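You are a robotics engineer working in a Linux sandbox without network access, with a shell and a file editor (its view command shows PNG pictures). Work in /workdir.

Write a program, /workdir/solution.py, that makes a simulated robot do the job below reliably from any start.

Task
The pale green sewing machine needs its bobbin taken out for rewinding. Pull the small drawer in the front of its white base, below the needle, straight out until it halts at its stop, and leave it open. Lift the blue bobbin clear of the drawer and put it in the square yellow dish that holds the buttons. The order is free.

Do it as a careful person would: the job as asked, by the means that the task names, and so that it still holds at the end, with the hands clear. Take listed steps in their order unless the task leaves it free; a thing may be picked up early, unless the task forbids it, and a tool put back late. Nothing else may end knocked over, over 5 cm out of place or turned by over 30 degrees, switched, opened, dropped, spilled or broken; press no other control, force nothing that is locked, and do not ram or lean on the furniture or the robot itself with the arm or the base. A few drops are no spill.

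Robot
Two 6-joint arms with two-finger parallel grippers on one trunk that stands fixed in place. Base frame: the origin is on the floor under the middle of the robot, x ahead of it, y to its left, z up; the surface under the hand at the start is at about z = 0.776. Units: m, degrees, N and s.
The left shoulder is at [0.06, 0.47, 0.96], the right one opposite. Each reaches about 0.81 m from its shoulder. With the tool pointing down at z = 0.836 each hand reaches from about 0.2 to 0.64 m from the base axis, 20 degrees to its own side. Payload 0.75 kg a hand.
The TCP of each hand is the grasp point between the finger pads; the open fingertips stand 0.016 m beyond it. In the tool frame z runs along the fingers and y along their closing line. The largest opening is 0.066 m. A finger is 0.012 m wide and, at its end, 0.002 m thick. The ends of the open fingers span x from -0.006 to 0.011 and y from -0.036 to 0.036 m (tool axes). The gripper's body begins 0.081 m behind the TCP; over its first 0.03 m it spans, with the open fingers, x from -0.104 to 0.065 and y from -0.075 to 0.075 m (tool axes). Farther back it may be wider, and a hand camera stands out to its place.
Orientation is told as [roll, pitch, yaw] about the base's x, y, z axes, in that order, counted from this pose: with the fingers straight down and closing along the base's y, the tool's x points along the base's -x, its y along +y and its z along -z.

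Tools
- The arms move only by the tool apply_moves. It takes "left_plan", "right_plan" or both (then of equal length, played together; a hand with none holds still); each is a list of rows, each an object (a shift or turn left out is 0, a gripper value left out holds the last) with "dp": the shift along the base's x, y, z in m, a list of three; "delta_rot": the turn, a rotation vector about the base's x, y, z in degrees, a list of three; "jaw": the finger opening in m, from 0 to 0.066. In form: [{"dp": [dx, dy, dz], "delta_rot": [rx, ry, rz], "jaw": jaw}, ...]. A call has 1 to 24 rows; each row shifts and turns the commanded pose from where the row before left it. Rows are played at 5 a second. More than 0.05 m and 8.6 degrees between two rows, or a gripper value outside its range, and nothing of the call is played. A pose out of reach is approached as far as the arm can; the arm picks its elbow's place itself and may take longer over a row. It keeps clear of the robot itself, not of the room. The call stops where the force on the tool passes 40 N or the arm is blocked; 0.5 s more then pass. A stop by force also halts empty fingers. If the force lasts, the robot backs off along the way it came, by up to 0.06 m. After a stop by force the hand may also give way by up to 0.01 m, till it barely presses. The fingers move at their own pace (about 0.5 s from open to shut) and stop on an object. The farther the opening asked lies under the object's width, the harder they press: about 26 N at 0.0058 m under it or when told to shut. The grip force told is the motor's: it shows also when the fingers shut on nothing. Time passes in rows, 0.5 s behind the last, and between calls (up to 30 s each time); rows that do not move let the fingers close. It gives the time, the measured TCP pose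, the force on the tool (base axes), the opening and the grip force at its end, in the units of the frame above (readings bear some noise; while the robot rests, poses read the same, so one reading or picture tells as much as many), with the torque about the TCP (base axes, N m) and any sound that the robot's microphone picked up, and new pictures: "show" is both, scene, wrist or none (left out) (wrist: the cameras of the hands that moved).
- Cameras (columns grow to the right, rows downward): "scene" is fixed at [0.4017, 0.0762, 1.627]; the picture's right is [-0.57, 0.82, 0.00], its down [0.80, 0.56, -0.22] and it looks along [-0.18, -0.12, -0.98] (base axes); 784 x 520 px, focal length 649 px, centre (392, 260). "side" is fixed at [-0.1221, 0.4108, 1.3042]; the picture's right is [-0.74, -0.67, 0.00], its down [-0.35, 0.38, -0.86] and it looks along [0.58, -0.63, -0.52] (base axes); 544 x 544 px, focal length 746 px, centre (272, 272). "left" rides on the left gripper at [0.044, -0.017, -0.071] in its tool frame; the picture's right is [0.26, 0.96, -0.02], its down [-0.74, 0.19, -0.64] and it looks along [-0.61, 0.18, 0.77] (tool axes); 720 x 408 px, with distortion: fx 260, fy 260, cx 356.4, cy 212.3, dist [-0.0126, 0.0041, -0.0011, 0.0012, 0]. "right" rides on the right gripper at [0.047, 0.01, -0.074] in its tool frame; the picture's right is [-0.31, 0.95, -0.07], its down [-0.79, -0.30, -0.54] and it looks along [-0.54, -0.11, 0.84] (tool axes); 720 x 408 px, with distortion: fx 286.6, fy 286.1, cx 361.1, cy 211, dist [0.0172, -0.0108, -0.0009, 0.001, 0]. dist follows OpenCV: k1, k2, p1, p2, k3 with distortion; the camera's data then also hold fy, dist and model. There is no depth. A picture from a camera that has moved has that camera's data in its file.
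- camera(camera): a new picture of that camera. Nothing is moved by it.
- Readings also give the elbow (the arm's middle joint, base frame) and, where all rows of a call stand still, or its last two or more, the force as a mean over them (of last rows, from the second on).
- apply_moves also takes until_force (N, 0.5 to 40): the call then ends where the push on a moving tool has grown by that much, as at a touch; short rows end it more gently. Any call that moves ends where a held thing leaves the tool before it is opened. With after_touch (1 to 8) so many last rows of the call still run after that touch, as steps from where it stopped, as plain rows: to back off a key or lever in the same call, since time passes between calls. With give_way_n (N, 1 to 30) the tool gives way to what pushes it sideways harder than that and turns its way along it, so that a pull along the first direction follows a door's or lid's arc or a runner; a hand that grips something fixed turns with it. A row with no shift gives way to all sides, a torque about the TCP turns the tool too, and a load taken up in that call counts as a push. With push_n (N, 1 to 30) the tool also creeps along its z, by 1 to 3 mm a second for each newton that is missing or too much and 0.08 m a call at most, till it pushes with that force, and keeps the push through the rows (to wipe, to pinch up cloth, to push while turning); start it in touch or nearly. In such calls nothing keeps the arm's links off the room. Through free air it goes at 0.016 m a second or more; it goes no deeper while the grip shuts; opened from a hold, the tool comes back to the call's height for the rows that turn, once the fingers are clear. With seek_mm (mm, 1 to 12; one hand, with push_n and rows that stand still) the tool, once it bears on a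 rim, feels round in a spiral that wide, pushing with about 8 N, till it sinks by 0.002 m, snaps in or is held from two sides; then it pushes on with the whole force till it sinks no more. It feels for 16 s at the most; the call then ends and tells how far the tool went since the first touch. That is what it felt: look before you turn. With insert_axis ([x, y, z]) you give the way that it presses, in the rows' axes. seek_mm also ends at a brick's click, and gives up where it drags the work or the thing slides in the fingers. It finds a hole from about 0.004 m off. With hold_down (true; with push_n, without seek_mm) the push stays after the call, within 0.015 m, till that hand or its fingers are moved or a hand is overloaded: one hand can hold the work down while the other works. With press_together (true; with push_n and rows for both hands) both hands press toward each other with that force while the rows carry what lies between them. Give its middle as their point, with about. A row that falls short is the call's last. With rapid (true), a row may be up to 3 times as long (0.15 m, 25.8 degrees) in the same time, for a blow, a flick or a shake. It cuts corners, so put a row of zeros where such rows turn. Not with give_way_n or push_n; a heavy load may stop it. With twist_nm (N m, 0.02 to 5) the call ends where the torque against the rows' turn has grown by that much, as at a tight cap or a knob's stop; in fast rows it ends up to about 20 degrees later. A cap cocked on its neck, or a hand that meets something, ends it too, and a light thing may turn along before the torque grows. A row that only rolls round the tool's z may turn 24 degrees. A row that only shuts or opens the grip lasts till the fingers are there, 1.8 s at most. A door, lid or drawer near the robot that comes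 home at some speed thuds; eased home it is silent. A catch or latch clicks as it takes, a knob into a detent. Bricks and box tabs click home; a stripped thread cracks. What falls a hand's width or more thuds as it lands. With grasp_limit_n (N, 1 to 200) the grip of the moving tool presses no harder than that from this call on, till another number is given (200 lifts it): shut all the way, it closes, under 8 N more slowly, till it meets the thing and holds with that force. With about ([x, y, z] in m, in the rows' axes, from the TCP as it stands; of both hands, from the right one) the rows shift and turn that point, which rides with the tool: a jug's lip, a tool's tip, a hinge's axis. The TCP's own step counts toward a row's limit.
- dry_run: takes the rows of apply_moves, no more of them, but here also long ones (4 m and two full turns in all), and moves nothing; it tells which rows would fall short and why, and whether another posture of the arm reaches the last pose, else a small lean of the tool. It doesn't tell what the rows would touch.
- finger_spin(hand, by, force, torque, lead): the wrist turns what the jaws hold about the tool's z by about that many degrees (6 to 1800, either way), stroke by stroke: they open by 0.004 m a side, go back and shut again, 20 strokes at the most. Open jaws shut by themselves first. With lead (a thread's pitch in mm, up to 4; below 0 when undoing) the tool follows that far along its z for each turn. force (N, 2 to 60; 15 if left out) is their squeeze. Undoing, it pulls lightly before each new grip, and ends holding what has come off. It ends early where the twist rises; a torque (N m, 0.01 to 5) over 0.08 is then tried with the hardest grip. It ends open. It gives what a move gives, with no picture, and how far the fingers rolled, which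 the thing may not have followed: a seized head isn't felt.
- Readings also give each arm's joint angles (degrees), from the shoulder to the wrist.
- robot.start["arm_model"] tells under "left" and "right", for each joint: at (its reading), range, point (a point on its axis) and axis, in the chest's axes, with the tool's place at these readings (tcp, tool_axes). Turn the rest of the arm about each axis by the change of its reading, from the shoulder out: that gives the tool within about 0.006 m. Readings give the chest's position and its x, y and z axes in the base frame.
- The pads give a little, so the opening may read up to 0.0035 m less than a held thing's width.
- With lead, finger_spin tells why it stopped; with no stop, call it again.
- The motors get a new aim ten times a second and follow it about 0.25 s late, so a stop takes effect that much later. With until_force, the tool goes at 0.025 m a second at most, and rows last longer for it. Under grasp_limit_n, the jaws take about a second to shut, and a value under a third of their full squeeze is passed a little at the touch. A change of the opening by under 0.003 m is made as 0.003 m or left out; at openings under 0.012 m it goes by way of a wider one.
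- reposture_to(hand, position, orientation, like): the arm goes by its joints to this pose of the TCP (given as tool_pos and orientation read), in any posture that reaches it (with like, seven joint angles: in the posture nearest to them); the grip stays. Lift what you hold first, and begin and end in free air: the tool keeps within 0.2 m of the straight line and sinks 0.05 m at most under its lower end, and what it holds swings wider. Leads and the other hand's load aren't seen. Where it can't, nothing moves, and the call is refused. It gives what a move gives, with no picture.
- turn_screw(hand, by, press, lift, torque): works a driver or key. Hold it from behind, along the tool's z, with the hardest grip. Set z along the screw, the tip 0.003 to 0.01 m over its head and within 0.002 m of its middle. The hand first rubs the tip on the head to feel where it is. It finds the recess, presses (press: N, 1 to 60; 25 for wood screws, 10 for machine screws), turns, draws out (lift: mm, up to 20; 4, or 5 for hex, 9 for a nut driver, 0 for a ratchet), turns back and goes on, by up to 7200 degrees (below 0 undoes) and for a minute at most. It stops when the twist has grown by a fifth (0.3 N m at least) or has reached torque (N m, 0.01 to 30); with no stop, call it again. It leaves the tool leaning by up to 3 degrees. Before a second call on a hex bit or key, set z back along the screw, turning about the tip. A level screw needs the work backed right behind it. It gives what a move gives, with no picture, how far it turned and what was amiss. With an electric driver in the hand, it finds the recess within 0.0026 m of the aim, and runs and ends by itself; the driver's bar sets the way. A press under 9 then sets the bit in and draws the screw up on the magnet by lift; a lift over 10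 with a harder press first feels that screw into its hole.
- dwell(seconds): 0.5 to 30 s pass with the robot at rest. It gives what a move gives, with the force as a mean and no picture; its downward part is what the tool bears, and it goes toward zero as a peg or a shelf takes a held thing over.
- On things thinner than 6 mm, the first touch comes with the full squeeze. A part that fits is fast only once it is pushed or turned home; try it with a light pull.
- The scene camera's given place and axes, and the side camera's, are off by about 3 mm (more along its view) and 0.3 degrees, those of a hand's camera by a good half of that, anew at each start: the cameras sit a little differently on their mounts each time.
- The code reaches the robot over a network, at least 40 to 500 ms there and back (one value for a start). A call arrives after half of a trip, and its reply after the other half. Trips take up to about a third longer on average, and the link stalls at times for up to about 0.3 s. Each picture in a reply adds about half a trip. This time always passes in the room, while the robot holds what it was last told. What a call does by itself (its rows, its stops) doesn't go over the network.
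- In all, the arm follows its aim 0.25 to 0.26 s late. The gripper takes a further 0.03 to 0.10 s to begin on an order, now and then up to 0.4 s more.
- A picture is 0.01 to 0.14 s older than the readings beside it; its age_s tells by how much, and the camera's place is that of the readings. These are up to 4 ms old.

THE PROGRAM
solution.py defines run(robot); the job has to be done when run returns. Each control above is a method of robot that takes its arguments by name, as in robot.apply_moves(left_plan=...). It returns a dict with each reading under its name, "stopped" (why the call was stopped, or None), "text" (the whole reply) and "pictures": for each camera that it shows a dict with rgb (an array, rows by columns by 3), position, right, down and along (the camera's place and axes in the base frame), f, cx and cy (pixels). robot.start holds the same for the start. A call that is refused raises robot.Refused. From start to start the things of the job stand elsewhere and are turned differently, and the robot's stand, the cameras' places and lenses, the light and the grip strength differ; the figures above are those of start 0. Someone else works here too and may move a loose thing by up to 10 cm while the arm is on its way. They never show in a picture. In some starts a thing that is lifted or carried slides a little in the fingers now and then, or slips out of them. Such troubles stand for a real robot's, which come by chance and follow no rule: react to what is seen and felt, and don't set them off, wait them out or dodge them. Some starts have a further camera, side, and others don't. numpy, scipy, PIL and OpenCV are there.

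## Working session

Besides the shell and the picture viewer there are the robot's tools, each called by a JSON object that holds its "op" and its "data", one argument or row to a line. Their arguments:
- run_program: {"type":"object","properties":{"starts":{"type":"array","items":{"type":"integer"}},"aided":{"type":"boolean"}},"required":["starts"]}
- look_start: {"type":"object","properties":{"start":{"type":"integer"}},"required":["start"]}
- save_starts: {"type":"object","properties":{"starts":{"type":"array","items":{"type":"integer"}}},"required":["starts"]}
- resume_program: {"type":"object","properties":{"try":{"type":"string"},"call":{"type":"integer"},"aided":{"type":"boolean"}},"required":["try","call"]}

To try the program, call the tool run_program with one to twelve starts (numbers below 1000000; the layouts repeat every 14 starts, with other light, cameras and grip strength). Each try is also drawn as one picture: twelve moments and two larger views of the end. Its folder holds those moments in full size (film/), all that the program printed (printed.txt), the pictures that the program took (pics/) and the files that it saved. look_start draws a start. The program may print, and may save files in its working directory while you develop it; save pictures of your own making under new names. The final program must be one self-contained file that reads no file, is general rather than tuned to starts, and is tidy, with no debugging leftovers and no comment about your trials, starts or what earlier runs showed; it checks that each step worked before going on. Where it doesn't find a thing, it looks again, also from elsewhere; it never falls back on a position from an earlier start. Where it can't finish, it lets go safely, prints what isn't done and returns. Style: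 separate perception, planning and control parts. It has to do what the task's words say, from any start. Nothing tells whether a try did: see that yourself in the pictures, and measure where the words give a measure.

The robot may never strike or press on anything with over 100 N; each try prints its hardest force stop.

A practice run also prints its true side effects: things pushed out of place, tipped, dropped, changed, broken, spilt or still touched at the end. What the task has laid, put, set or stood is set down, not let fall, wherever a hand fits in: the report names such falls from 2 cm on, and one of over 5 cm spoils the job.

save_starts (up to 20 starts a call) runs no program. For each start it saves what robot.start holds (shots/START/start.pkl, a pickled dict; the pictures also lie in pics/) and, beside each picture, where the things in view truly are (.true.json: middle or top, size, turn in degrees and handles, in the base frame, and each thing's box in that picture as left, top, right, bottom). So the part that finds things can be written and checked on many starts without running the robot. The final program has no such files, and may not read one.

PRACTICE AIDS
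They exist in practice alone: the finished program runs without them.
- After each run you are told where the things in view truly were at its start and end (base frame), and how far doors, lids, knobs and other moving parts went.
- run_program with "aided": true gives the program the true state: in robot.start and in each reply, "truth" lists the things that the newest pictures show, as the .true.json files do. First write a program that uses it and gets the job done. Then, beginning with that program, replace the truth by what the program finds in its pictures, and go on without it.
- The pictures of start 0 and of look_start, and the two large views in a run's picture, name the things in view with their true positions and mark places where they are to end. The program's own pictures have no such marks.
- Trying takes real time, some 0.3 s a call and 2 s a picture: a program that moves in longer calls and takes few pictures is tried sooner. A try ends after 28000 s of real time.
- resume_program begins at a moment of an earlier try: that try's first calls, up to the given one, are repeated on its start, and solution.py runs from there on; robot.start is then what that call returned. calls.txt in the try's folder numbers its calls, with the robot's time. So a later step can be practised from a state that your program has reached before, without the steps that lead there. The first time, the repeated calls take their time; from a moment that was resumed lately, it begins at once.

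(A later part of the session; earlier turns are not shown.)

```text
truly, parts that move: sewing machine bobbin drawer slides from 0 (shut) to 55 (open) mm: 0 at the start, 0 to 55 on the way, 55 at the end; sewing machine start button slides from 0 (shut) to 3 (open) mm: -0 at the start, -0 to -0 on the way, -0 at the end; sewing machine power switch turns from 0 (shut) to 36 (open) degrees: -0 at the start, -0 to -0 on the way, -0 at the end; sewing machine bobbin winder slides from 0 (shut) to 20 (open) mm: 0 at the start, 0 to 0 on the way, 0 at the end; sewing machine hand wheel turns from 0 (shut) to 360 (open) degrees: 0 at the start, 0 to 0 on the way, 0 at the end; sewing machine needle bar slides from 0 (shut) to 12 (open) mm: -0 at the start, -0 to -0 on the way, -0 at the end; sewing machine presser foot slides from 0 (shut) to 12 (open) mm: 0 at the start, 0 to 0 on the way, 0 at the end; water distiller start button slides from 0 (shut) to 3 (open) mm: -0 at the start, -0 to -0 on the way, -0 at the end
Setback: the dish was not found
Setback: the bobbin was not found
Setback: the bobbin was not found
Setback: the bobbin was not found
Setback: the bobbin was not found
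Setback: the bobbin was not found
Setback: the bobbin was not found
Setback: the bobbin was not found
Setback: the bobbin was not found
Setback: the bobbin was not found
Setback: the bobbin was not found
Setback: the bobbin was not found
Not done: the bobbin is not in the dish

start 9: the program ran to its end; ended at 120 s after 60 calls; force stops 0; side effects: none; picture: runs/010_start9/film.png
truly, at the start (base frame, m): sewing machine bobbin drawer middle [0.484, 0.081, 0.792], slid to 0.0 (shut 0.0, open 0.055); fitted bobbin middle [0.486, 0.08, 0.793], turned -83.0 degrees; button saucer top [0.38, -0.114, 0.776], turned -105.0 degrees; sewing machine presser foot middle [0.572, 0.131, 0.889], slid to 0.0 (shut 0.0, open 0.012); sewing machine start button middle [0.524, -0.161, 0.873], slid to -0.0 (shut 0.0, open 0.003); sewing button middle [0.347, -0.131, 0.778], turned -105.0 degrees; sewing machine bobbin winder middle [0.595, -0.17, 1.05], slid to 0.0 (shut 0.0, open 0.02); button saucer middle [0.38, -0.114, 0.782], turned -105.0 degrees; sewing button middle [0.363, -0.081, 0.778], turned -105.0 degrees; sewing button middle [0.397, -0.145, 0.778], turned -105.0 degrees; sewing machine power switch middle [0.521, -0.217, 0.869], turned to -0.0 degrees (shut 0.0, open 36.0); denim patch middle [0.43, 0.314, 0.774], its own corners [[0.513, 0.258, 0.775], [0.485, 0.393, 0.774], [0.35, 0.369, 0.774], [0.378, 0.235, 0.775]], 100% lying open; sewing button middle [0.413, -0.096, 0.778], turned -105.0 degrees; sewing machine middle [0.571, -0.036, 0.915], turned -85.0 degrees; sewing machine hand wheel middle [0.596, -0.254, 0.983], turned to 0.0 degrees (shut 0.0, open 360.0); thread spool middle [0.444, -0.359, 0.787], turned 95.0 degrees
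truly, at the end (base frame, m): sewing machine bobbin drawer middle [0.429, 0.076, 0.792], slid to 0.055 (shut 0.0, open 0.055); fitted bobbin middle [0.38, -0.114, 0.782], turned -135.0 degrees; button saucer top [0.38, -0.115, 0.776], turned -105.0 degrees; denim patch middle [0.43, 0.314, 0.774], its own corners [[0.513, 0.258, 0.775], [0.485, 0.393, 0.774], [0.35, 0.369, 0.774], [0.378, 0.235, 0.775]], 100% lying open; thread spool middle [0.444, -0.359, 0.787], turned 95.0 degrees; empty bobbin middle [0.47, -0.417, 0.778], turned 95.0 degrees; handkerchief middle [0.442, 0.527, 0.773], its own corners [[0.544, 0.425, 0.775], [0.545, 0.622, 0.773], [0.347, 0.625, 0.775], [0.345, 0.428, 0.775]], 100% lying open; sewing machine hand wheel middle [0.596, -0.254, 0.983], turned to 0.0 degrees (shut 0.0, open 360.0); sewing machine power switch middle [0.521, -0.217, 0.869], turned to -0.0 degrees (shut 0.0, open 36.0); sewing machine presser foot middle [0.572, 0.131, 0.889], slid to 0.0 (shut 0.0, open 0.012); sewing machine start button middle [0.524, -0.161, 0.873], slid to -0.0 (shut 0.0, open 0.003); sewing machine needle bar middle [0.555, 0.087, 0.89], slid to -0.0 (shut 0.0, open 0.012); sewing machine bobbin winder middle [0.595, -0.17, 1.05], slid to 0.0 (shut 0.0, open 0.02); sewing button middle [0.397, -0.146, 0.778], turned -105.0 degrees; sewing button middle [0.347, -0.133, 0.778], turned -105.0 degrees; water distiller start button middle [0.508, -0.78, 0.876], slid to -0.0 (shut 0.0, open 0.003)
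truly, parts that move: sewing machine bobbin drawer slides from 0 (shut) to 55 (open) mm: 0 at the start, 0 to 55 on the way, 55 at the end; sewing machine presser foot slides from 0 (shut) to 12 (open) mm: 0 at the start, 0 to 0 on the way, 0 at the end; sewing machine start button slides from 0 (shut) to 3 (open) mm: -0 at the start, -0 to -0 on the way, -0 at the end; sewing machine bobbin winder slides from 0 (shut) to 20 (open) mm: 0 at the start, 0 to 0 on the way, 0 at the end; sewing machine power switch turns from 0 (shut) to 36 (open) degrees: -0 at the start, -0 to -0 on the way, -0 at the end; sewing machine hand wheel turns from 0 (shut) to 360 (open) degrees: 0 at the start, 0 to 0 on the way, 0 at the end; sewing machine needle bar slides from 0 (shut) to 12 (open) mm: -0 at the start, -0 to -0 on the way, -0 at the end; water distiller start button slides from 0 (shut) to 3 (open) mm: -0 at the start, -0 to -0 on the way, -0 at the end
Done.

start 10: the program ran to its end; ended at 137 s after 70 calls; force stops 0; side effects: none; picture: runs/010_start10/film.png
truly, at the start (base frame, m): sewing machine bobbin drawer middle [0.533, 0.014, 0.798], slid to 0.0 (shut 0.0, open 0.055); fitted bobbin middle [0.548, 0.005, 0.799], turned 95.0 degrees; button saucer top [0.418, -0.226, 0.782], turned -119.0 degrees; sewing button middle [0.409, -0.191, 0.784], turned -119.0 degrees; sewing button middle [0.382, -0.235, 0.784], turned -119.0 degrees; button saucer middle [0.418, -0.226, 0.788], turned -119.0 degrees; sewing machine start button middle [0.553, -0.231, 0.878], slid to -0.0 (shut 0.0, open 0.003); sewing button middle [0.454, -0.217, 0.784], turned -119.0 degrees; sewing button middle [0.427, -0.26, 0.784], turned -119.0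 degrees; sewing machine needle bar middle [0.605, 0.014, 0.895], slid to -0.0 (shut 0.0, open 0.012); sewing machine power switch middle [0.546, -0.286, 0.875], turned to -0.0 degrees (shut 0.0, open 36.0); sewing machine presser foot middle [0.625, 0.056, 0.895], slid to 0.0 (shut 0.0, open 0.012); sewing machine bobbin winder middle [0.624, -0.246, 1.056], slid to 0.0 (shut 0.0, open 0.02); denim patch middle [0.499, 0.25, 0.78], its own corners [[0.578, 0.187, 0.781], [0.561, 0.324, 0.78], [0.424, 0.312, 0.78], [0.441, 0.176, 0.781]], 100% lying open; sewing machine middle [0.611, -0.111, 0.92], turned -90.0 degrees; sewing machine hand wheel middle [0.617, -0.33, 0.988], turned to 0.0 degrees (shut 0.0, open 360.0)
truly, at the end (base frame, m): sewing machine bobbin drawer middle [0.478, 0.013, 0.798], slid to 0.055 (shut 0.0, open 0.055); fitted bobbin middle [0.416, -0.222, 0.788], turned 56.0 degrees; button saucer top [0.418, -0.226, 0.782], turned -119.0 degrees; thread spool middle [0.458, -0.422, 0.799], turned 90.0 degrees; empty bobbin middle [0.478, -0.482, 0.784], turned 90.0 degrees; denim patch middle [0.499, 0.25, 0.78], its own corners [[0.578, 0.187, 0.781], [0.561, 0.324, 0.78], [0.424, 0.312, 0.78], [0.441, 0.176, 0.781]], 100% lying open; sewing machine hand wheel middle [0.617, -0.33, 0.988], turned to 0.0 degrees (shut 0.0, open 360.0); sewing machine power switch middle [0.546, -0.286, 0.875], turned to -0.0 degrees (shut 0.0, open 36.0); handkerchief middle [0.529, 0.461, 0.779], its own corners [[0.622, 0.351, 0.781], [0.64, 0.548, 0.779], [0.442, 0.566, 0.781], [0.424, 0.37, 0.781]], 100% lying open; sewing button middle [0.427, -0.26, 0.784], turned -119.0 degrees; sewing button middle [0.382, -0.235, 0.784], turned -119.0 degrees; water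 distiller start button middle [0.486, -0.847, 0.881], slid to -0.0 (shut 0.0, open 0.003); button saucer middle [0.418, -0.226, 0.788], turned -119.0 degrees; sewing machine start button middle [0.553, -0.231, 0.878], slid to -0.0 (shut 0.0, open 0.003); sewing machine bobbin winder middle [0.624, -0.246, 1.056], slid to 0.0 (shut 0.0, open 0.02); sewing button middle [0.454, -0.216, 0.784], turned -119.0 degrees
truly, parts that move: sewing machine bobbin drawer slides from 0 (shut) to 55 (open) mm: 0 at the start, 0 to 55 on the way, 55 at the end; sewing machine start button slides from 0 (shut) to 3 (open) mm: -0 at the start, -0 to -0 on the way, -0 at the end; sewing machine needle bar slides from 0 (shut) to 12 (open) mm: -0 at the start, -0 to -0 on the way, -0 at the end; sewing machine power switch turns from 0 (shut) to 36 (open) degrees: -0 at the start, -0 to -0 on the way, -0 at the end; sewing machine presser foot slides from 0 (shut) to 12 (open) mm: 0 at the start, 0 to 0 on the way, 0 at the end; sewing machine bobbin winder slides from 0 (shut) to 20 (open) mm: 0 at the start, 0 to 0 on the way, 0 at the end; sewing machine hand wheel turns from 0 (shut) to 360 (open) degrees: 0 at the start, 0 to 0 on the way, 0 at the end; water distiller start button slides from 0 (shut) to 3 (open) mm: -0 at the start, -0 to -0 on the way, -0 at the end
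Done.

start 11: the program ran to its end; ended at 236 s after 143 calls; force stops 0; side effects: under bobbin tipped; fitted bobbin was let fall 3 cm into its place; picture: runs/010_start11/film.png
truly, at the start (base frame, m): sewing machine bobbin drawer middle [0.462, 0.1, 0.803], slid to 0.0 (shut 0.0, open 0.055); button saucer top [0.345, -0.064, 0.786], turned 111.0 degrees; sewing machine start button middle [0.486, -0.145, 0.883], slid to -0.0 (shut 0.0, open 0.003); sewing machine needle bar middle [0.533, 0.101, 0.9], slid to -0.0 (shut 0.0, open 0.012); sewing machine presser foot middle [0.553, 0.144, 0.9], slid to 0.0 (shut 0.0, open 0.012); sewing machine power switch middle [0.48, -0.2, 0.88], turned to -0.0 degrees (shut 0.0, open 36.0); sewing button middle [0.329, -0.098, 0.789], turned 111.0 degrees; button saucer middle [0.345, -0.064, 0.793], turned 111.0 degrees; sewing button middle [0.377, -0.08, 0.789], turned 111.0 degrees; sewing button middle [0.313, -0.049, 0.789], turned 111.0 degrees; sewing button middle [0.361, -0.031, 0.789], turned 111.0 degrees; sewing machine bobbin winder middle [0.557, -0.158, 1.061], slid to 0.0 (shut 0.0, open 0.02); sewing machine middle [0.541, -0.023, 0.925], turned -89.0 degrees; sewing machine hand wheel middle [0.552, -0.242, 0.993], turned to 0.0 degrees (shut 0.0, open 360.0); denim patch middle [0.423, 0.336, 0.785], its own corners [[0.503, 0.274, 0.786], [0.483, 0.411, 0.785], [0.347, 0.396, 0.785], [0.366, 0.26, 0.786]], 100% lying open; thread spool middle [0.394, -0.337, 0.797], turned 91.0 degrees
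truly, at the end (base frame, m): sewing machine bobbin drawer middle [0.407, 0.098, 0.803], slid to 0.055 (shut 0.0, open 0.055); fitted bobbin middle [0.361, -0.067, 0.793], turned 71.0 degrees; button saucer top [0.345, -0.064, 0.786], turned 111.0 degrees; thread spool middle [0.394, -0.337, 0.797], turned 91.0 degrees; empty bobbin middle [0.415, -0.397, 0.789], turned 91.0 degrees; denim patch middle [0.423, 0.336, 0.785], its own corners [[0.503, 0.274, 0.786], [0.483, 0.411, 0.785], [0.347, 0.396, 0.785], [0.366, 0.26, 0.786]], 100% lying open; sewing machine hand wheel middle [0.552, -0.242, 0.993], turned to 0.0 degrees (shut 0.0, open 360.0); sewing machine power switch middle [0.48, -0.2, 0.88], turned to -0.0 degrees (shut 0.0, open 36.0); handkerchief middle [0.449, 0.547, 0.784], its own corners [[0.544, 0.439, 0.786], [0.558, 0.636, 0.784], [0.36, 0.651, 0.786], [0.346, 0.454, 0.786]], 100% lying open; sewing machine bobbin winder middle [0.557, -0.158, 1.061], slid to 0.0 (shut 0.0, open 0.02); sewing machine start button middle [0.486, -0.145, 0.883], slid to -0.0 (shut 0.0, open 0.003); sewing machine presser foot middle [0.553, 0.144, 0.9], slid to 0.0 (shut 0.0, open 0.012); water distiller start button middle [0.43, -0.761, 0.886], slid to -0.0 (shut 0.0, open 0.003); sewing machine needle bar middle [0.533, 0.101, 0.9], slid to -0.0 (shut 0.0, open 0.012); sewing button middle [0.329, -0.098, 0.789], turned 111.0 degrees; sewing button middle [0.377, -0.08, 0.789], turned 111.0 degrees
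truly, parts that move: sewing machine bobbin drawer slides from 0 (shut) to 55 (open) mm: 0 at the start, 0 to 55 on the way, 55 at the end; sewing machine start button slides from 0 (shut) to 3 (open) mm: -0 at the start, -0 to -0 on the way, -0 at the end; sewing machine needle bar slides from 0 (shut) to 12 (open) mm: -0 at the start, -0 to -0 on the way, -0 at the end; sewing machine presser foot slides from 0 (shut) to 12 (open) mm: 0 at the start, 0 to 0 on the way, 0 at the end; sewing machine power switch turns from 0 (shut) to 36 (open) degrees: -0 at the start, -0 to -0 on the way, -0 at the end; sewing machine bobbin winder slides from 0 (shut) to 20 (open) mm: 0 at the start, 0 to 0 on the way, 0 at the end; sewing machine hand wheel turns from 0 (shut) to 360 (open) degrees: 0 at the start, 0 to 0 on the way, 0 at the end; water distiller start button slides from 0 (shut) to 3 (open) mm: -0 at the start, -0 to -0 on the way, -0 at the end
Setback: the dish was not found
Setback: the bobbin was not found
Setback: the bobbin was not found
Setback: the bobbin was not found
Setback: the bobbin was not found
Setback: the bobbin was not found
Setback: the bobbin was not found
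Setback: the bobbin was not found
Setback: the bobbin was not found
Setback: the bobbin was not found
Setback: the bobbin was not found
Setback: the bobbin was not found
Not done: the bobbin is not in the dish

start 12: the program ran to its end; ended at 316 s after 191 calls; force stops 1, the hardest at 40 N; side effects: under bobbin tipped; fitted bobbin was let fall 3 cm into its place; picture: runs/010_start12/film.png
truly, at the start (base frame, m): sewing machine bobbin drawer middle [0.512, -0.062, 0.798], slid to 0.0 (shut 0.0, open 0.055); button saucer top [0.409, -0.21, 0.781], turned 159.0 degrees; sewing machine bobbin winder middle [0.614, -0.317, 1.055], slid to 0.0 (shut 0.0, open 0.02); sewing machine hand wheel middle [0.612, -0.401, 0.988], turned to 0.0 degrees (shut 0.0, open 360.0); sewing machine power switch middle [0.539, -0.361, 0.874], turned to -0.0 degrees (shut 0.0, open 36.0); sewing machine start button middle [0.544, -0.306, 0.878], slid to -0.0 (shut 0.0, open 0.003); denim patch middle [0.467, 0.173, 0.779], its own corners [[0.548, 0.113, 0.781], [0.525, 0.249, 0.78], [0.389, 0.23, 0.78], [0.412, 0.095, 0.78]], 100% lying open; sewing machine middle [0.595, -0.183, 0.92], turned -87.0 degrees; sewing button middle [0.423, -0.244, 0.783], turned 159.0 degrees; sewing button middle [0.377, -0.224, 0.783], turned 159.0 degrees; sewing machine presser foot middle [0.602, -0.016, 0.895], slid to 0.0 (shut 0.0, open 0.012); button saucer middle [0.409, -0.21, 0.787], turned 159.0 degrees; sewing machine needle bar middle [0.584, -0.059, 0.895], slid to -0.0 (shut 0.0, open 0.012); sewing button middle [0.442, -0.197, 0.783], turned 159.0 degrees; sewing button middle [0.395, -0.176, 0.783], turned 159.0 degrees; thread spool middle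 [0.457, -0.501, 0.791], turned 67.0 degrees
truly, at the end (base frame, m): sewing machine bobbin drawer middle [0.458, -0.065, 0.798], slid to 0.055 (shut 0.0, open 0.055); fitted bobbin middle [0.39, -0.232, 0.79], turned -7.0 degrees; button saucer top [0.409, -0.21, 0.781], turned 159.0 degrees; thread spool middle [0.457, -0.501, 0.791], turned 67.0 degrees; denim patch middle [0.467, 0.173, 0.779], its own corners [[0.548, 0.113, 0.781], [0.525, 0.249, 0.78], [0.389, 0.23, 0.78], [0.412, 0.095, 0.78]], 100% lying open; empty bobbin middle [0.48, -0.56, 0.784], turned 93.0 degrees; handkerchief middle [0.487, 0.384, 0.778], its own corners [[0.585, 0.279, 0.78], [0.594, 0.476, 0.779], [0.396, 0.486, 0.78], [0.387, 0.289, 0.78]], 100% lying open; sewing machine power switch middle [0.539, -0.361, 0.874], turned to -0.0 degrees (shut 0.0, open 36.0); sewing machine start button middle [0.544, -0.306, 0.878], slid to -0.0 (shut 0.0, open 0.003); sewing machine presser foot middle [0.602, -0.016, 0.895], slid to 0.0 (shut 0.0, open 0.012)
truly, parts that move: sewing machine bobbin drawer slides from 0 (shut) to 55 (open) mm: 0 at the start, 0 to 55 on the way, 55 at the end; sewing machine bobbin winder slides from 0 (shut) to 20 (open) mm: 0 at the start, 0 to 0 on the way, 0 at the end; sewing machine hand wheel turns from 0 (shut) to 360 (open) degrees: 0 at the start, 0 to 0 on the way, 0 at the end; sewing machine power switch turns from 0 (shut) to 36 (open) degrees: -0 at the start, -0 to -0 on the way, -0 at the end; sewing machine start button slides from 0 (shut) to 3 (open) mm: -0 at the start, -0 to -0 on the way, -0 at the end; sewing machine presser foot slides from 0 (shut) to 12 (open) mm: 0 at the start, 0 to 0 on the way, 0 at the end; sewing machine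 needle bar slides from 0 (shut) to 12 (open) mm: -0 at the start, -0 to -0 on the way, -0 at the end; water distiller start button slides from 0 (shut) to 3 (open) mm: -0 at the start, -0 to -0 on the way, -0 at the end
Setback: the dish was not found
Setback: stopped in row 4 (right hand): the force on the tool passed its limit at 40 N (the readings are from after the stop); the commanded pose is now the measured one
Setback: the drawer is short of its stop
Setback: the fingers missed the handle
Setback: the bobbin was not found
Setback: the bobbin was not found
Setback: the bobbin was not found
Setback: the bobbin was not found
Setback: the bobbin was not found
Setback: the bobbin was not found
Setback: the bobbin was not found
Setback: the bobbin was not found
Not done: the bobbin is not in the dish
```

```bash
cd /workdir; wc -l dev/src/*.py dev/rec.py; cat dev/build.sh; cat dev/src/00_head.py dev/src/10_view.py
```

```text
  186 dev/src/00_head.py
  224 dev/src/10_view.py
  188 dev/src/20_machine.py
   94 dev/src/30_dish.py
  126 dev/src/40_bobbin.py
  161 dev/src/50_kin.py
  192 dev/src/60_plan.py
  192 dev/src/70_arm.py
  220 dev/src/80_job.py
   79 dev/rec.py
 1662 total
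#!/bin/bash
# build.sh [extra files...]: concatenates the parts (and dev-only extras) into solution.py
cd /workdir; cat dev/src/*.py > dev/sol.py; cat dev/sol.py "$@" > solution.py
"""Opens the sewing machine's bobbin drawer and puts the blue bobbin into the button dish.

Parts: geometry and shapes, perception, planning, control, and the job itself.
Lengths are in metres and angles in radians. Unless named otherwise, places are in the
machine frame: its origin lies on the table under the middle of the drawer's opening,
x runs into the machine, y to the left and z up.
"""
import itertools
from dataclasses import dataclass

import cv2
import numpy as np
from scipy.spatial.transform import Rotation

MM = 1e-3
DEG = np.pi / 180
UP = np.array([0.0, 0.0, 1.0])
OUTWARD = np.array([-1.0, 0.0, 0.0])
POINTING_DOWN = np.diag([-1.0, 1.0, -1.0])


class Trouble(Exception):
    """A step did not work out."""


class Stopped(Trouble):
    """The robot broke off a move."""


# --------------------------------------------------------------------------------------
# Geometry and shapes
# --------------------------------------------------------------------------------------

def mm(*values):
    return np.array(values, float) * MM


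def unit(v):
    return v / np.maximum(np.linalg.norm(v, axis=-1, keepdims=True), 1e-12)


def turn(vector):
    """Rotation matrix of a rotation vector."""
    return cv2.Rodrigues(np.asarray(vector, float))[0]


def turn_vector(matrix):
    return Rotation.from_matrix(matrix).as_rotvec()


def pose(position, rotation=None):
    result = np.eye(4)
    result[:3, 3] = position
    if rotation is not None:
        result[:3, :3] = rotation
    return result


def inverse(frame):
    return pose(-frame[:3, :3].T @ frame[:3, 3], frame[:3, :3].T)


def apply(frame, points):
    return np.asarray(points) @ frame[:3, :3].T + frame[:3, 3]


def shifted(frame, offset):
    return pose(frame[:3, 3] + offset, frame[:3, :3])


def nudged(frame, step):
    """The frame shifted by step[:3] and turned about its own origin by step[3:6]."""
    return pose(frame[:3, 3] + step[:3], turn(step[3:6]) @ frame[:3, :3])


def difference(to, start):
    """The step that nudges start into to."""
    return np.r_[to[:3, 3] - start[:3, 3], turn_vector(to[:3, :3] @ start[:3, :3].T)]


def grid(*axes):
    return np.stack(np.meshgrid(*axes, indexing="ij"), -1).reshape(-1, len(axes))


def circle(count):
    angles = np.arange(count) * 2 * np.pi / count
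    return np.c_[np.cos(angles), np.sin(angles), np.zeros(count)]


def box_distance(points, box):
    """Signed distance of points from a box given by its low and high corner."""
    beyond = np.maximum(box[0] - points, points - box[1])
    return np.linalg.norm(np.maximum(beyond, 0), axis=-1) + np.minimum(beyond.max(-1), 0)


def hidden(eye, points, boxes):
    """Whether one of the boxes stands between the eye and each point."""
    ray = eye - points
    ray = np.where(np.abs(ray) < 1e-9, 1e-9, ray)
    blocked = np.zeros(ray.shape[:-1], bool)
    for low, high in boxes:
        a, b = (low - points) / ray, (high - points) / ray
        enter, leave = np.minimum(a, b).max(-1), np.maximum(a, b).min(-1)
        blocked |= (enter < leave) & (leave > 0) & (enter < 1)
    return blocked


TABLE_HEIGHT = 0.776
WORK_AREA = mm((-340, -720), (260, 560))
BASE = mm((0, -334.5, 0), (190, 85.3, 59.5))
COLUMN = mm((40, -332, 59), (162, -220, 245))
BEAM = mm((58, -332, 165), (142, 40, 258))
HEAD = mm((58, -35, 130), (138, 40, 258))
FITTINGS = [
    mm((38, -90, 175), (60, -60, 205)),       # tension knob
    mm((76, -12, 59), (122, 14, 132)),        # needle and presser foot
    mm((98, 12, 118), (124, 82, 132)),        # presser lever
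    mm((20, -312, 80), (42, -228, 118)),      # start button and power switch
    mm((58, -362, 168), (144, -330, 252)),    # hand wheel
    mm((68, -290, 255), (142, 20, 305)),      # winder, spool ring and thread guide
]
MACHINE = [BASE, COLUMN, BEAM, HEAD]
BASE_ROUNDING = 2.0 * MM
MOUTH = mm((0, -31, 10), (0, 31, 46.9))

DRAWER_TRAVEL = 55 * MM
PLATE = mm((-4.3, -29.2, 10.3), (-1.1, 29.2, 44.5))
PLATE_ROUNDING = 0.8 * MM
HANDLE = mm((-26.4, -22.4, 21.7), (-4.3, 22.4, 26.6))
HANDLE_BEND = 10 * MM
TRAY = mm((-1.1, -27.2, 13), (62, 27.2, 22.7))
TRAY_INSIDE = mm((1.5, -24.7, 15.2), (60, 24.7, 22.7))

BOBBIN_RADIUS = 9.6 * MM
BOBBIN_HEIGHT = 11.6 * MM
BUTTON_HEIGHT = 4 * MM
DISH_SIDE = 113 * MM
DISH_HEIGHT = 20 * MM
DISH_FLOOR = 3.5 * MM
DISH_WALL = 5 * MM

JAW_OPEN = 66 * MM
CAGE_PLAY = 2.5 * MM
TIP = mm(3.7, 0, 15.6)
PAD = mm(3.4, 0, 10.1)
TRUNK = mm((-300, -650, 0), (205, 650, 900))  # in the robot's base frame


def hand_hulls(jaw):
    """Corner points of the convex pieces of both fingers, in the tool frame."""
    def piece(side, *backs):
        return finger_points(side, jaw, *grid(mm(*backs), [0, 1], [0, 1]).T)
    return [hull for side in (-1, 1) for hull in
            (piece(side, 0, 62), np.vstack([finger_knuckle(side, jaw), piece(side, 62, 72)]))]


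def drawn(box, extension):
    """A part of the drawer when that is pulled out by extension."""
    return box - [extension, 0, 0]


def finger_points(side, jaw, back, across, outward):
    """Points of one wedge-shaped finger in the tool frame.

    back is the distance from its end; across (0 to 1) runs over its width toward the
    camera, and outward (0 to 1) from its gripping face to its back.
    """
    back, across, outward = np.broadcast_arrays(back, across, outward)
    far, near = -1.14 * MM - 0.353 * back, 8.59 * MM + 0.205 * back
    inner, outer = -0.11 * MM + 0.096 * back, 2.15 * MM + 0.427 * back
    return np.stack([far + across * (near - far),
                     side * (jaw / 2 + inner + outward * (outer - inner)), TIP[2] - back], -1)


def finger_knuckle(side, jaw):
    """Points on the round bulge at a finger's root, in the tool frame."""
    ring = circle(12)[:, [0, 2, 1]] * 10 * MM + mm(21, 0, -43)
    return np.vstack([ring + [0, side * (jaw / 2 + y), 0] for y in mm(4, 30)])


HAND_BLOCKS = [
    mm((-26, -66, -84), (28, 66, -50)),       # finger carriages
    mm((-36, -75, -111), (36, 75, -78)),      # rail
    mm((-114, -27, -150), (-20, 27, -81)),    # bracket on the far side
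    mm((-38, -38, -225), (38, 38, -105)),     # wrist
]


# --------------------------------------------------------------------------------------
# Perception: pictures and edge fitting
# --------------------------------------------------------------------------------------

def log_ratio(rgb, a, b):
    return np.log((rgb[..., a] + 10) / (rgb[..., b] + 10))


def lightness(rgb):
    return np.log(rgb.mean(-1) + 10)


def darkness(rgb):
    return -0.5 * np.log(np.minimum(rgb.max(-1), 130) + 25)


def warmth(rgb):
    return log_ratio(rgb, 0, 2)


def greyness(rgb):
    return -np.maximum(warmth(rgb), 0)


def paleness(rgb):
    return 0.5 * lightness(rgb) + greyness(rgb)


def greenness(rgb):
    return 2.5 * np.maximum(log_ratio(rgb, 1, 0), -0.25) + 0.15 * lightness(rgb)


def yellowness(rgb):
    red, green, blue = np.moveaxis(rgb, -1, 0)
    return (2 * np.minimum(red, green) - red - blue) / (0.5 * red + 40)


def blueness(rgb):
    return np.log((rgb[..., 2] + 10) / (np.maximum(rgb[..., 0], 0.8 * rgb[..., 1]) + 10))


def ramp(value, low, high):
    return np.clip((value - low) / (high - low), 0, 1)


def surest(findings):
    return max(filter(None, findings), key=lambda finding: finding.certainty, default=None)


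def camera_pose(picture):
    """The camera's given pose in the robot's base frame."""
    axes = np.array([picture["right"], picture["down"], picture["along"]], float).T
    return pose(picture["position"], Rotation.from_matrix(axes).as_matrix())


class View:
    """An undistorted picture with the pose of its camera."""

    def __init__(self, picture, frame):
        self.frame = frame
        self.focal = np.array([picture["f"], picture.get("fy") or picture["f"]], float)
        self.centre = np.array([picture["cx"], picture["cy"]], float) - 0.5
        rgb = np.asarray(picture["rgb"], np.float32)
        self.free = np.ones(rgb.shape[:2], np.float32)
        if picture.get("dist") is not None:
            matrix = np.diag([*self.focal, 1.0])
            matrix[:2, 2] = self.centre
            dist = np.asarray(picture["dist"], float)
            rgb, self.free = (cv2.undistort(image, matrix, dist) for image in (rgb, self.free))
        self.rgb = cv2.GaussianBlur(rgb, (0, 0), 0.7)

    @property
    def eye(self):
        return self.frame[:3, 3]

    def project(self, points, frame=None):
        frame = self.frame if frame is None else frame
        local = (points - frame[:3, 3]) @ frame[:3, :3]
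        return self.centre + self.focal * local[..., :2] / np.maximum(local[..., 2:], 1e-4)

    def on_level(self, pixels, height):
        """Where the pixels' rays meet a level plane."""
        flat = (np.asarray(pixels, float) - self.centre) / self.focal
        ray = np.concatenate([flat, np.ones_like(flat[..., :1])], -1) @ self.frame[:3, :3].T
        return self.eye + ray * (height - self.eye[2]) / np.minimum(ray[..., 2:], -1e-3)

    @staticmethod
    def lookup(image, pixels):
        """The image's values at these pixels, zero outside it."""
        flat = np.clip(pixels.reshape(-1, 2), -9, 9000).astype(np.float32)
        padded = np.zeros((len(flat) // 1024 + 1, 1024, 2), np.float32)
        padded.reshape(-1, 2)[:len(flat)] = flat
        values = cv2.remap(image, padded, None, cv2.INTER_LINEAR)
        values = values.reshape(-1, *image.shape[2:])[:len(flat)]
        return values.reshape(pixels.shape[:-1] + image.shape[2:])

    def shows(self, pixels):
        return self.lookup(self.free, pixels) > 0.99

    def colours(self, points):
        """The colours at these points, and whether the picture shows them."""
        pixels = self.project(points)
        return self.lookup(self.rgb, pixels), self.shows(pixels)

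    def mask_out(self, points, frame=None):
        """Leaves the convex shape spanned by the points out of all further work."""
        pixels = np.clip(self.project(points, frame), -3000, 3000)
        hull = cv2.convexHull(pixels.round().astype(np.int32))
        cv2.fillConvexPoly(self.free, hull, 0)
        cv2.polylines(self.free, [hull], True, 0, 5)


@dataclass
class Edge:
    """Points on an outline; channel falls across it in the direction of outward."""
    points: np.ndarray
    along: np.ndarray
    outward: np.ndarray
    channel: object
    part: str = ""

    def __post_init__(self):
        self.points, self.along, self.outward = np.broadcast_arrays(
            self.points, self.along, self.outward)

    def only(self, kept):
        return Edge(self.points[kept], self.along[kept], self.outward[kept], self.channel, self.part)


class Outline:
    """Edges gathered into arrays, to be matched with a view."""

    def __init__(self, edges):
        self.points, self.along, self.outward = (
            np.vstack([getattr(e, name) for e in edges]) for name in ("points", "along", "outward"))
        counts = [len(e.points) for e in edges]
        self.channels = list(dict.fromkeys(e.channel for e in edges))
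        self.channel = np.repeat([self.channels.index(e.channel) for e in edges], counts)
        self.part = np.repeat([e.part for e in edges], counts)

    def normals(self, view, frame=None):
        """Unit vectors in the picture that cross the edges outward."""
        pixels = view.project(self.points, frame)
        along = unit(view.project(self.points + 1e-4 * self.along, frame) - pixels)
        normals = along[:, ::-1] * [-1, 1]
        outward = view.project(self.points + 1e-4 * self.outward, frame) - pixels
        return normals * np.sign((normals * outward).sum(1, keepdims=True))

    def values(self, colours):
        """Each edge point's own channel, for colours indexed by edge point first."""
        result = np.zeros(colours.shape[:-1], np.float32)
        for index, channel in enumerate(self.channels):
            result[self.channel == index] = channel(colours[self.channel == index])
        return result

    def match(self, view, pixels, normals, reach):
        """Seeks each edge point within reach pixels; gives places, which found, which shown."""
        offsets = np.arange(-reach - 4, reach + 4.01, 0.5)
        line = pixels[:, None] + offsets[:, None] * normals[:, None]
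        along = (normals[:, ::-1] * [-1, 1])[:, None]
        profile = np.mean([view.lookup(view.rgb, line + k * along) for k in (-1.5, 0, 1.5)], 0)
        shown = view.shows(line)
        usable = shown[:, 2:-14] & shown[:, 14:-2] & shown[:, 8:-8]
        value = self.values(profile)
        fall = (value[:, 5:-11] - value[:, 11:-5]) * usable
        nearness = 1 - 0.5 * (offsets[8:-8] / reach) ** 2
        peak = np.pad((fall[:, 1:-1] >= fall[:, :-2]) & (fall[:, 1:-1] >= fall[:, 2:]),
                      ((0, 0), (1, 1)))
        best = (np.minimum(fall, 0.3) * nearness * peak).argmax(1)
        rows = np.arange(len(pixels))
        found = (fall[rows, best] > 0.07) & peak[rows, best]
        local = profile[rows[:, None], best[:, None] + np.arange(2, 15)]
        contrast = local[:, 10] - local[:, 2]
        slope = np.einsum("nkc,nc->nk", local[:, 2:] - local[:, :-2], contrast)
        weight = np.maximum(slope - 0.5 * slope[:, 2:-2].max(1, keepdims=True), 0) + 1e-9
        fine = (weight * np.arange(-5, 6)).sum(1) / weight.sum(1) * 0.5
        places = pixels + (offsets[8:-8][best] + fine)[:, None] * normals
        return places, found, usable[:, usable.shape[1] // 2]

    def fit(self, view, pixels_of, start, spread, reaches, frame=None, tolerance=1.2):
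        """Fits the parameters of pixels_of, expected within spread of zero, to the view.

        Gives the parameters, which points then lie on an edge, and which are shown.
        """
        normals = self.normals(view, frame)
        x = np.asarray(start, float) / spread
        for reach in reaches:
            pixels = pixels_of(x * spread)
            places, found, shown = self.match(view, pixels, normals, reach)
            slopes = np.stack([((pixels_of((x + 1e-3 * axis) * spread) - pixels) * normals).sum(1)
                               for axis in np.eye(len(x))], 1) * 1e3
            for _ in range(5):
                miss = ((places - pixels_of(x * spread)) * normals).sum(1)
                weight = found / (1 + (miss / (0.3 * reach)) ** 2) ** 2 * min(1, 3 / reach)
                x = x + np.linalg.solve(slopes.T @ (slopes * weight[:, None]) + np.eye(len(x)),
                                        slopes.T @ (weight * miss) - x)
        return x * spread, found & shown & (np.abs(miss) < tolerance), shown

    def support(self, view, pixels, normals, gap):
        """How well each of many placings (points by placings by 2) agrees with the view."""
        inner, outer = pixels - gap * normals[:, None], pixels + gap * normals[:, None]
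        fall = self.values(view.lookup(view.rgb, inner)) - self.values(view.lookup(view.rgb, outer))
        return np.where(view.shows(inner) & view.shows(outer), ramp(fall, 0.03, 0.25), 0.3)


def calibrate_mount(picture, mount, jaw):
    """Corrects a hand camera's pose in the tool frame by the outline of the open fingers."""
    edges = []
    back = np.arange(4, 38, 1.5) * MM
    for side in (-1, 1):
        middle = finger_points(side, jaw, 20 * MM, 0.6, 0.3)
        for points in (finger_points(side, jaw, back, 1, 1), finger_points(side, jaw, back, 0, 0),
                       finger_points(side, jaw, 0, np.linspace(0.2, 0.8, 10), 0)):
            along = unit(points[-1] - points[0])
            outward = points[0] - middle
            edges.append(Edge(points, along, unit(outward - along * (outward @ along)), darkness))
    outline, view = Outline(edges), View(picture, mount)
    spread = np.r_[mm(1.8, 1.8, 1.8), np.full(3, 0.17 * DEG)] * 2
    step, on_edge, shown = outline.fit(
        view, lambda x: view.project(outline.points, nudged(mount, x)), np.zeros(6), spread,
        (22, 14, 8, 4, 2.5, 2.5))
    return nudged(mount, step), on_edge.sum() / max(shown.sum(), 1)
```

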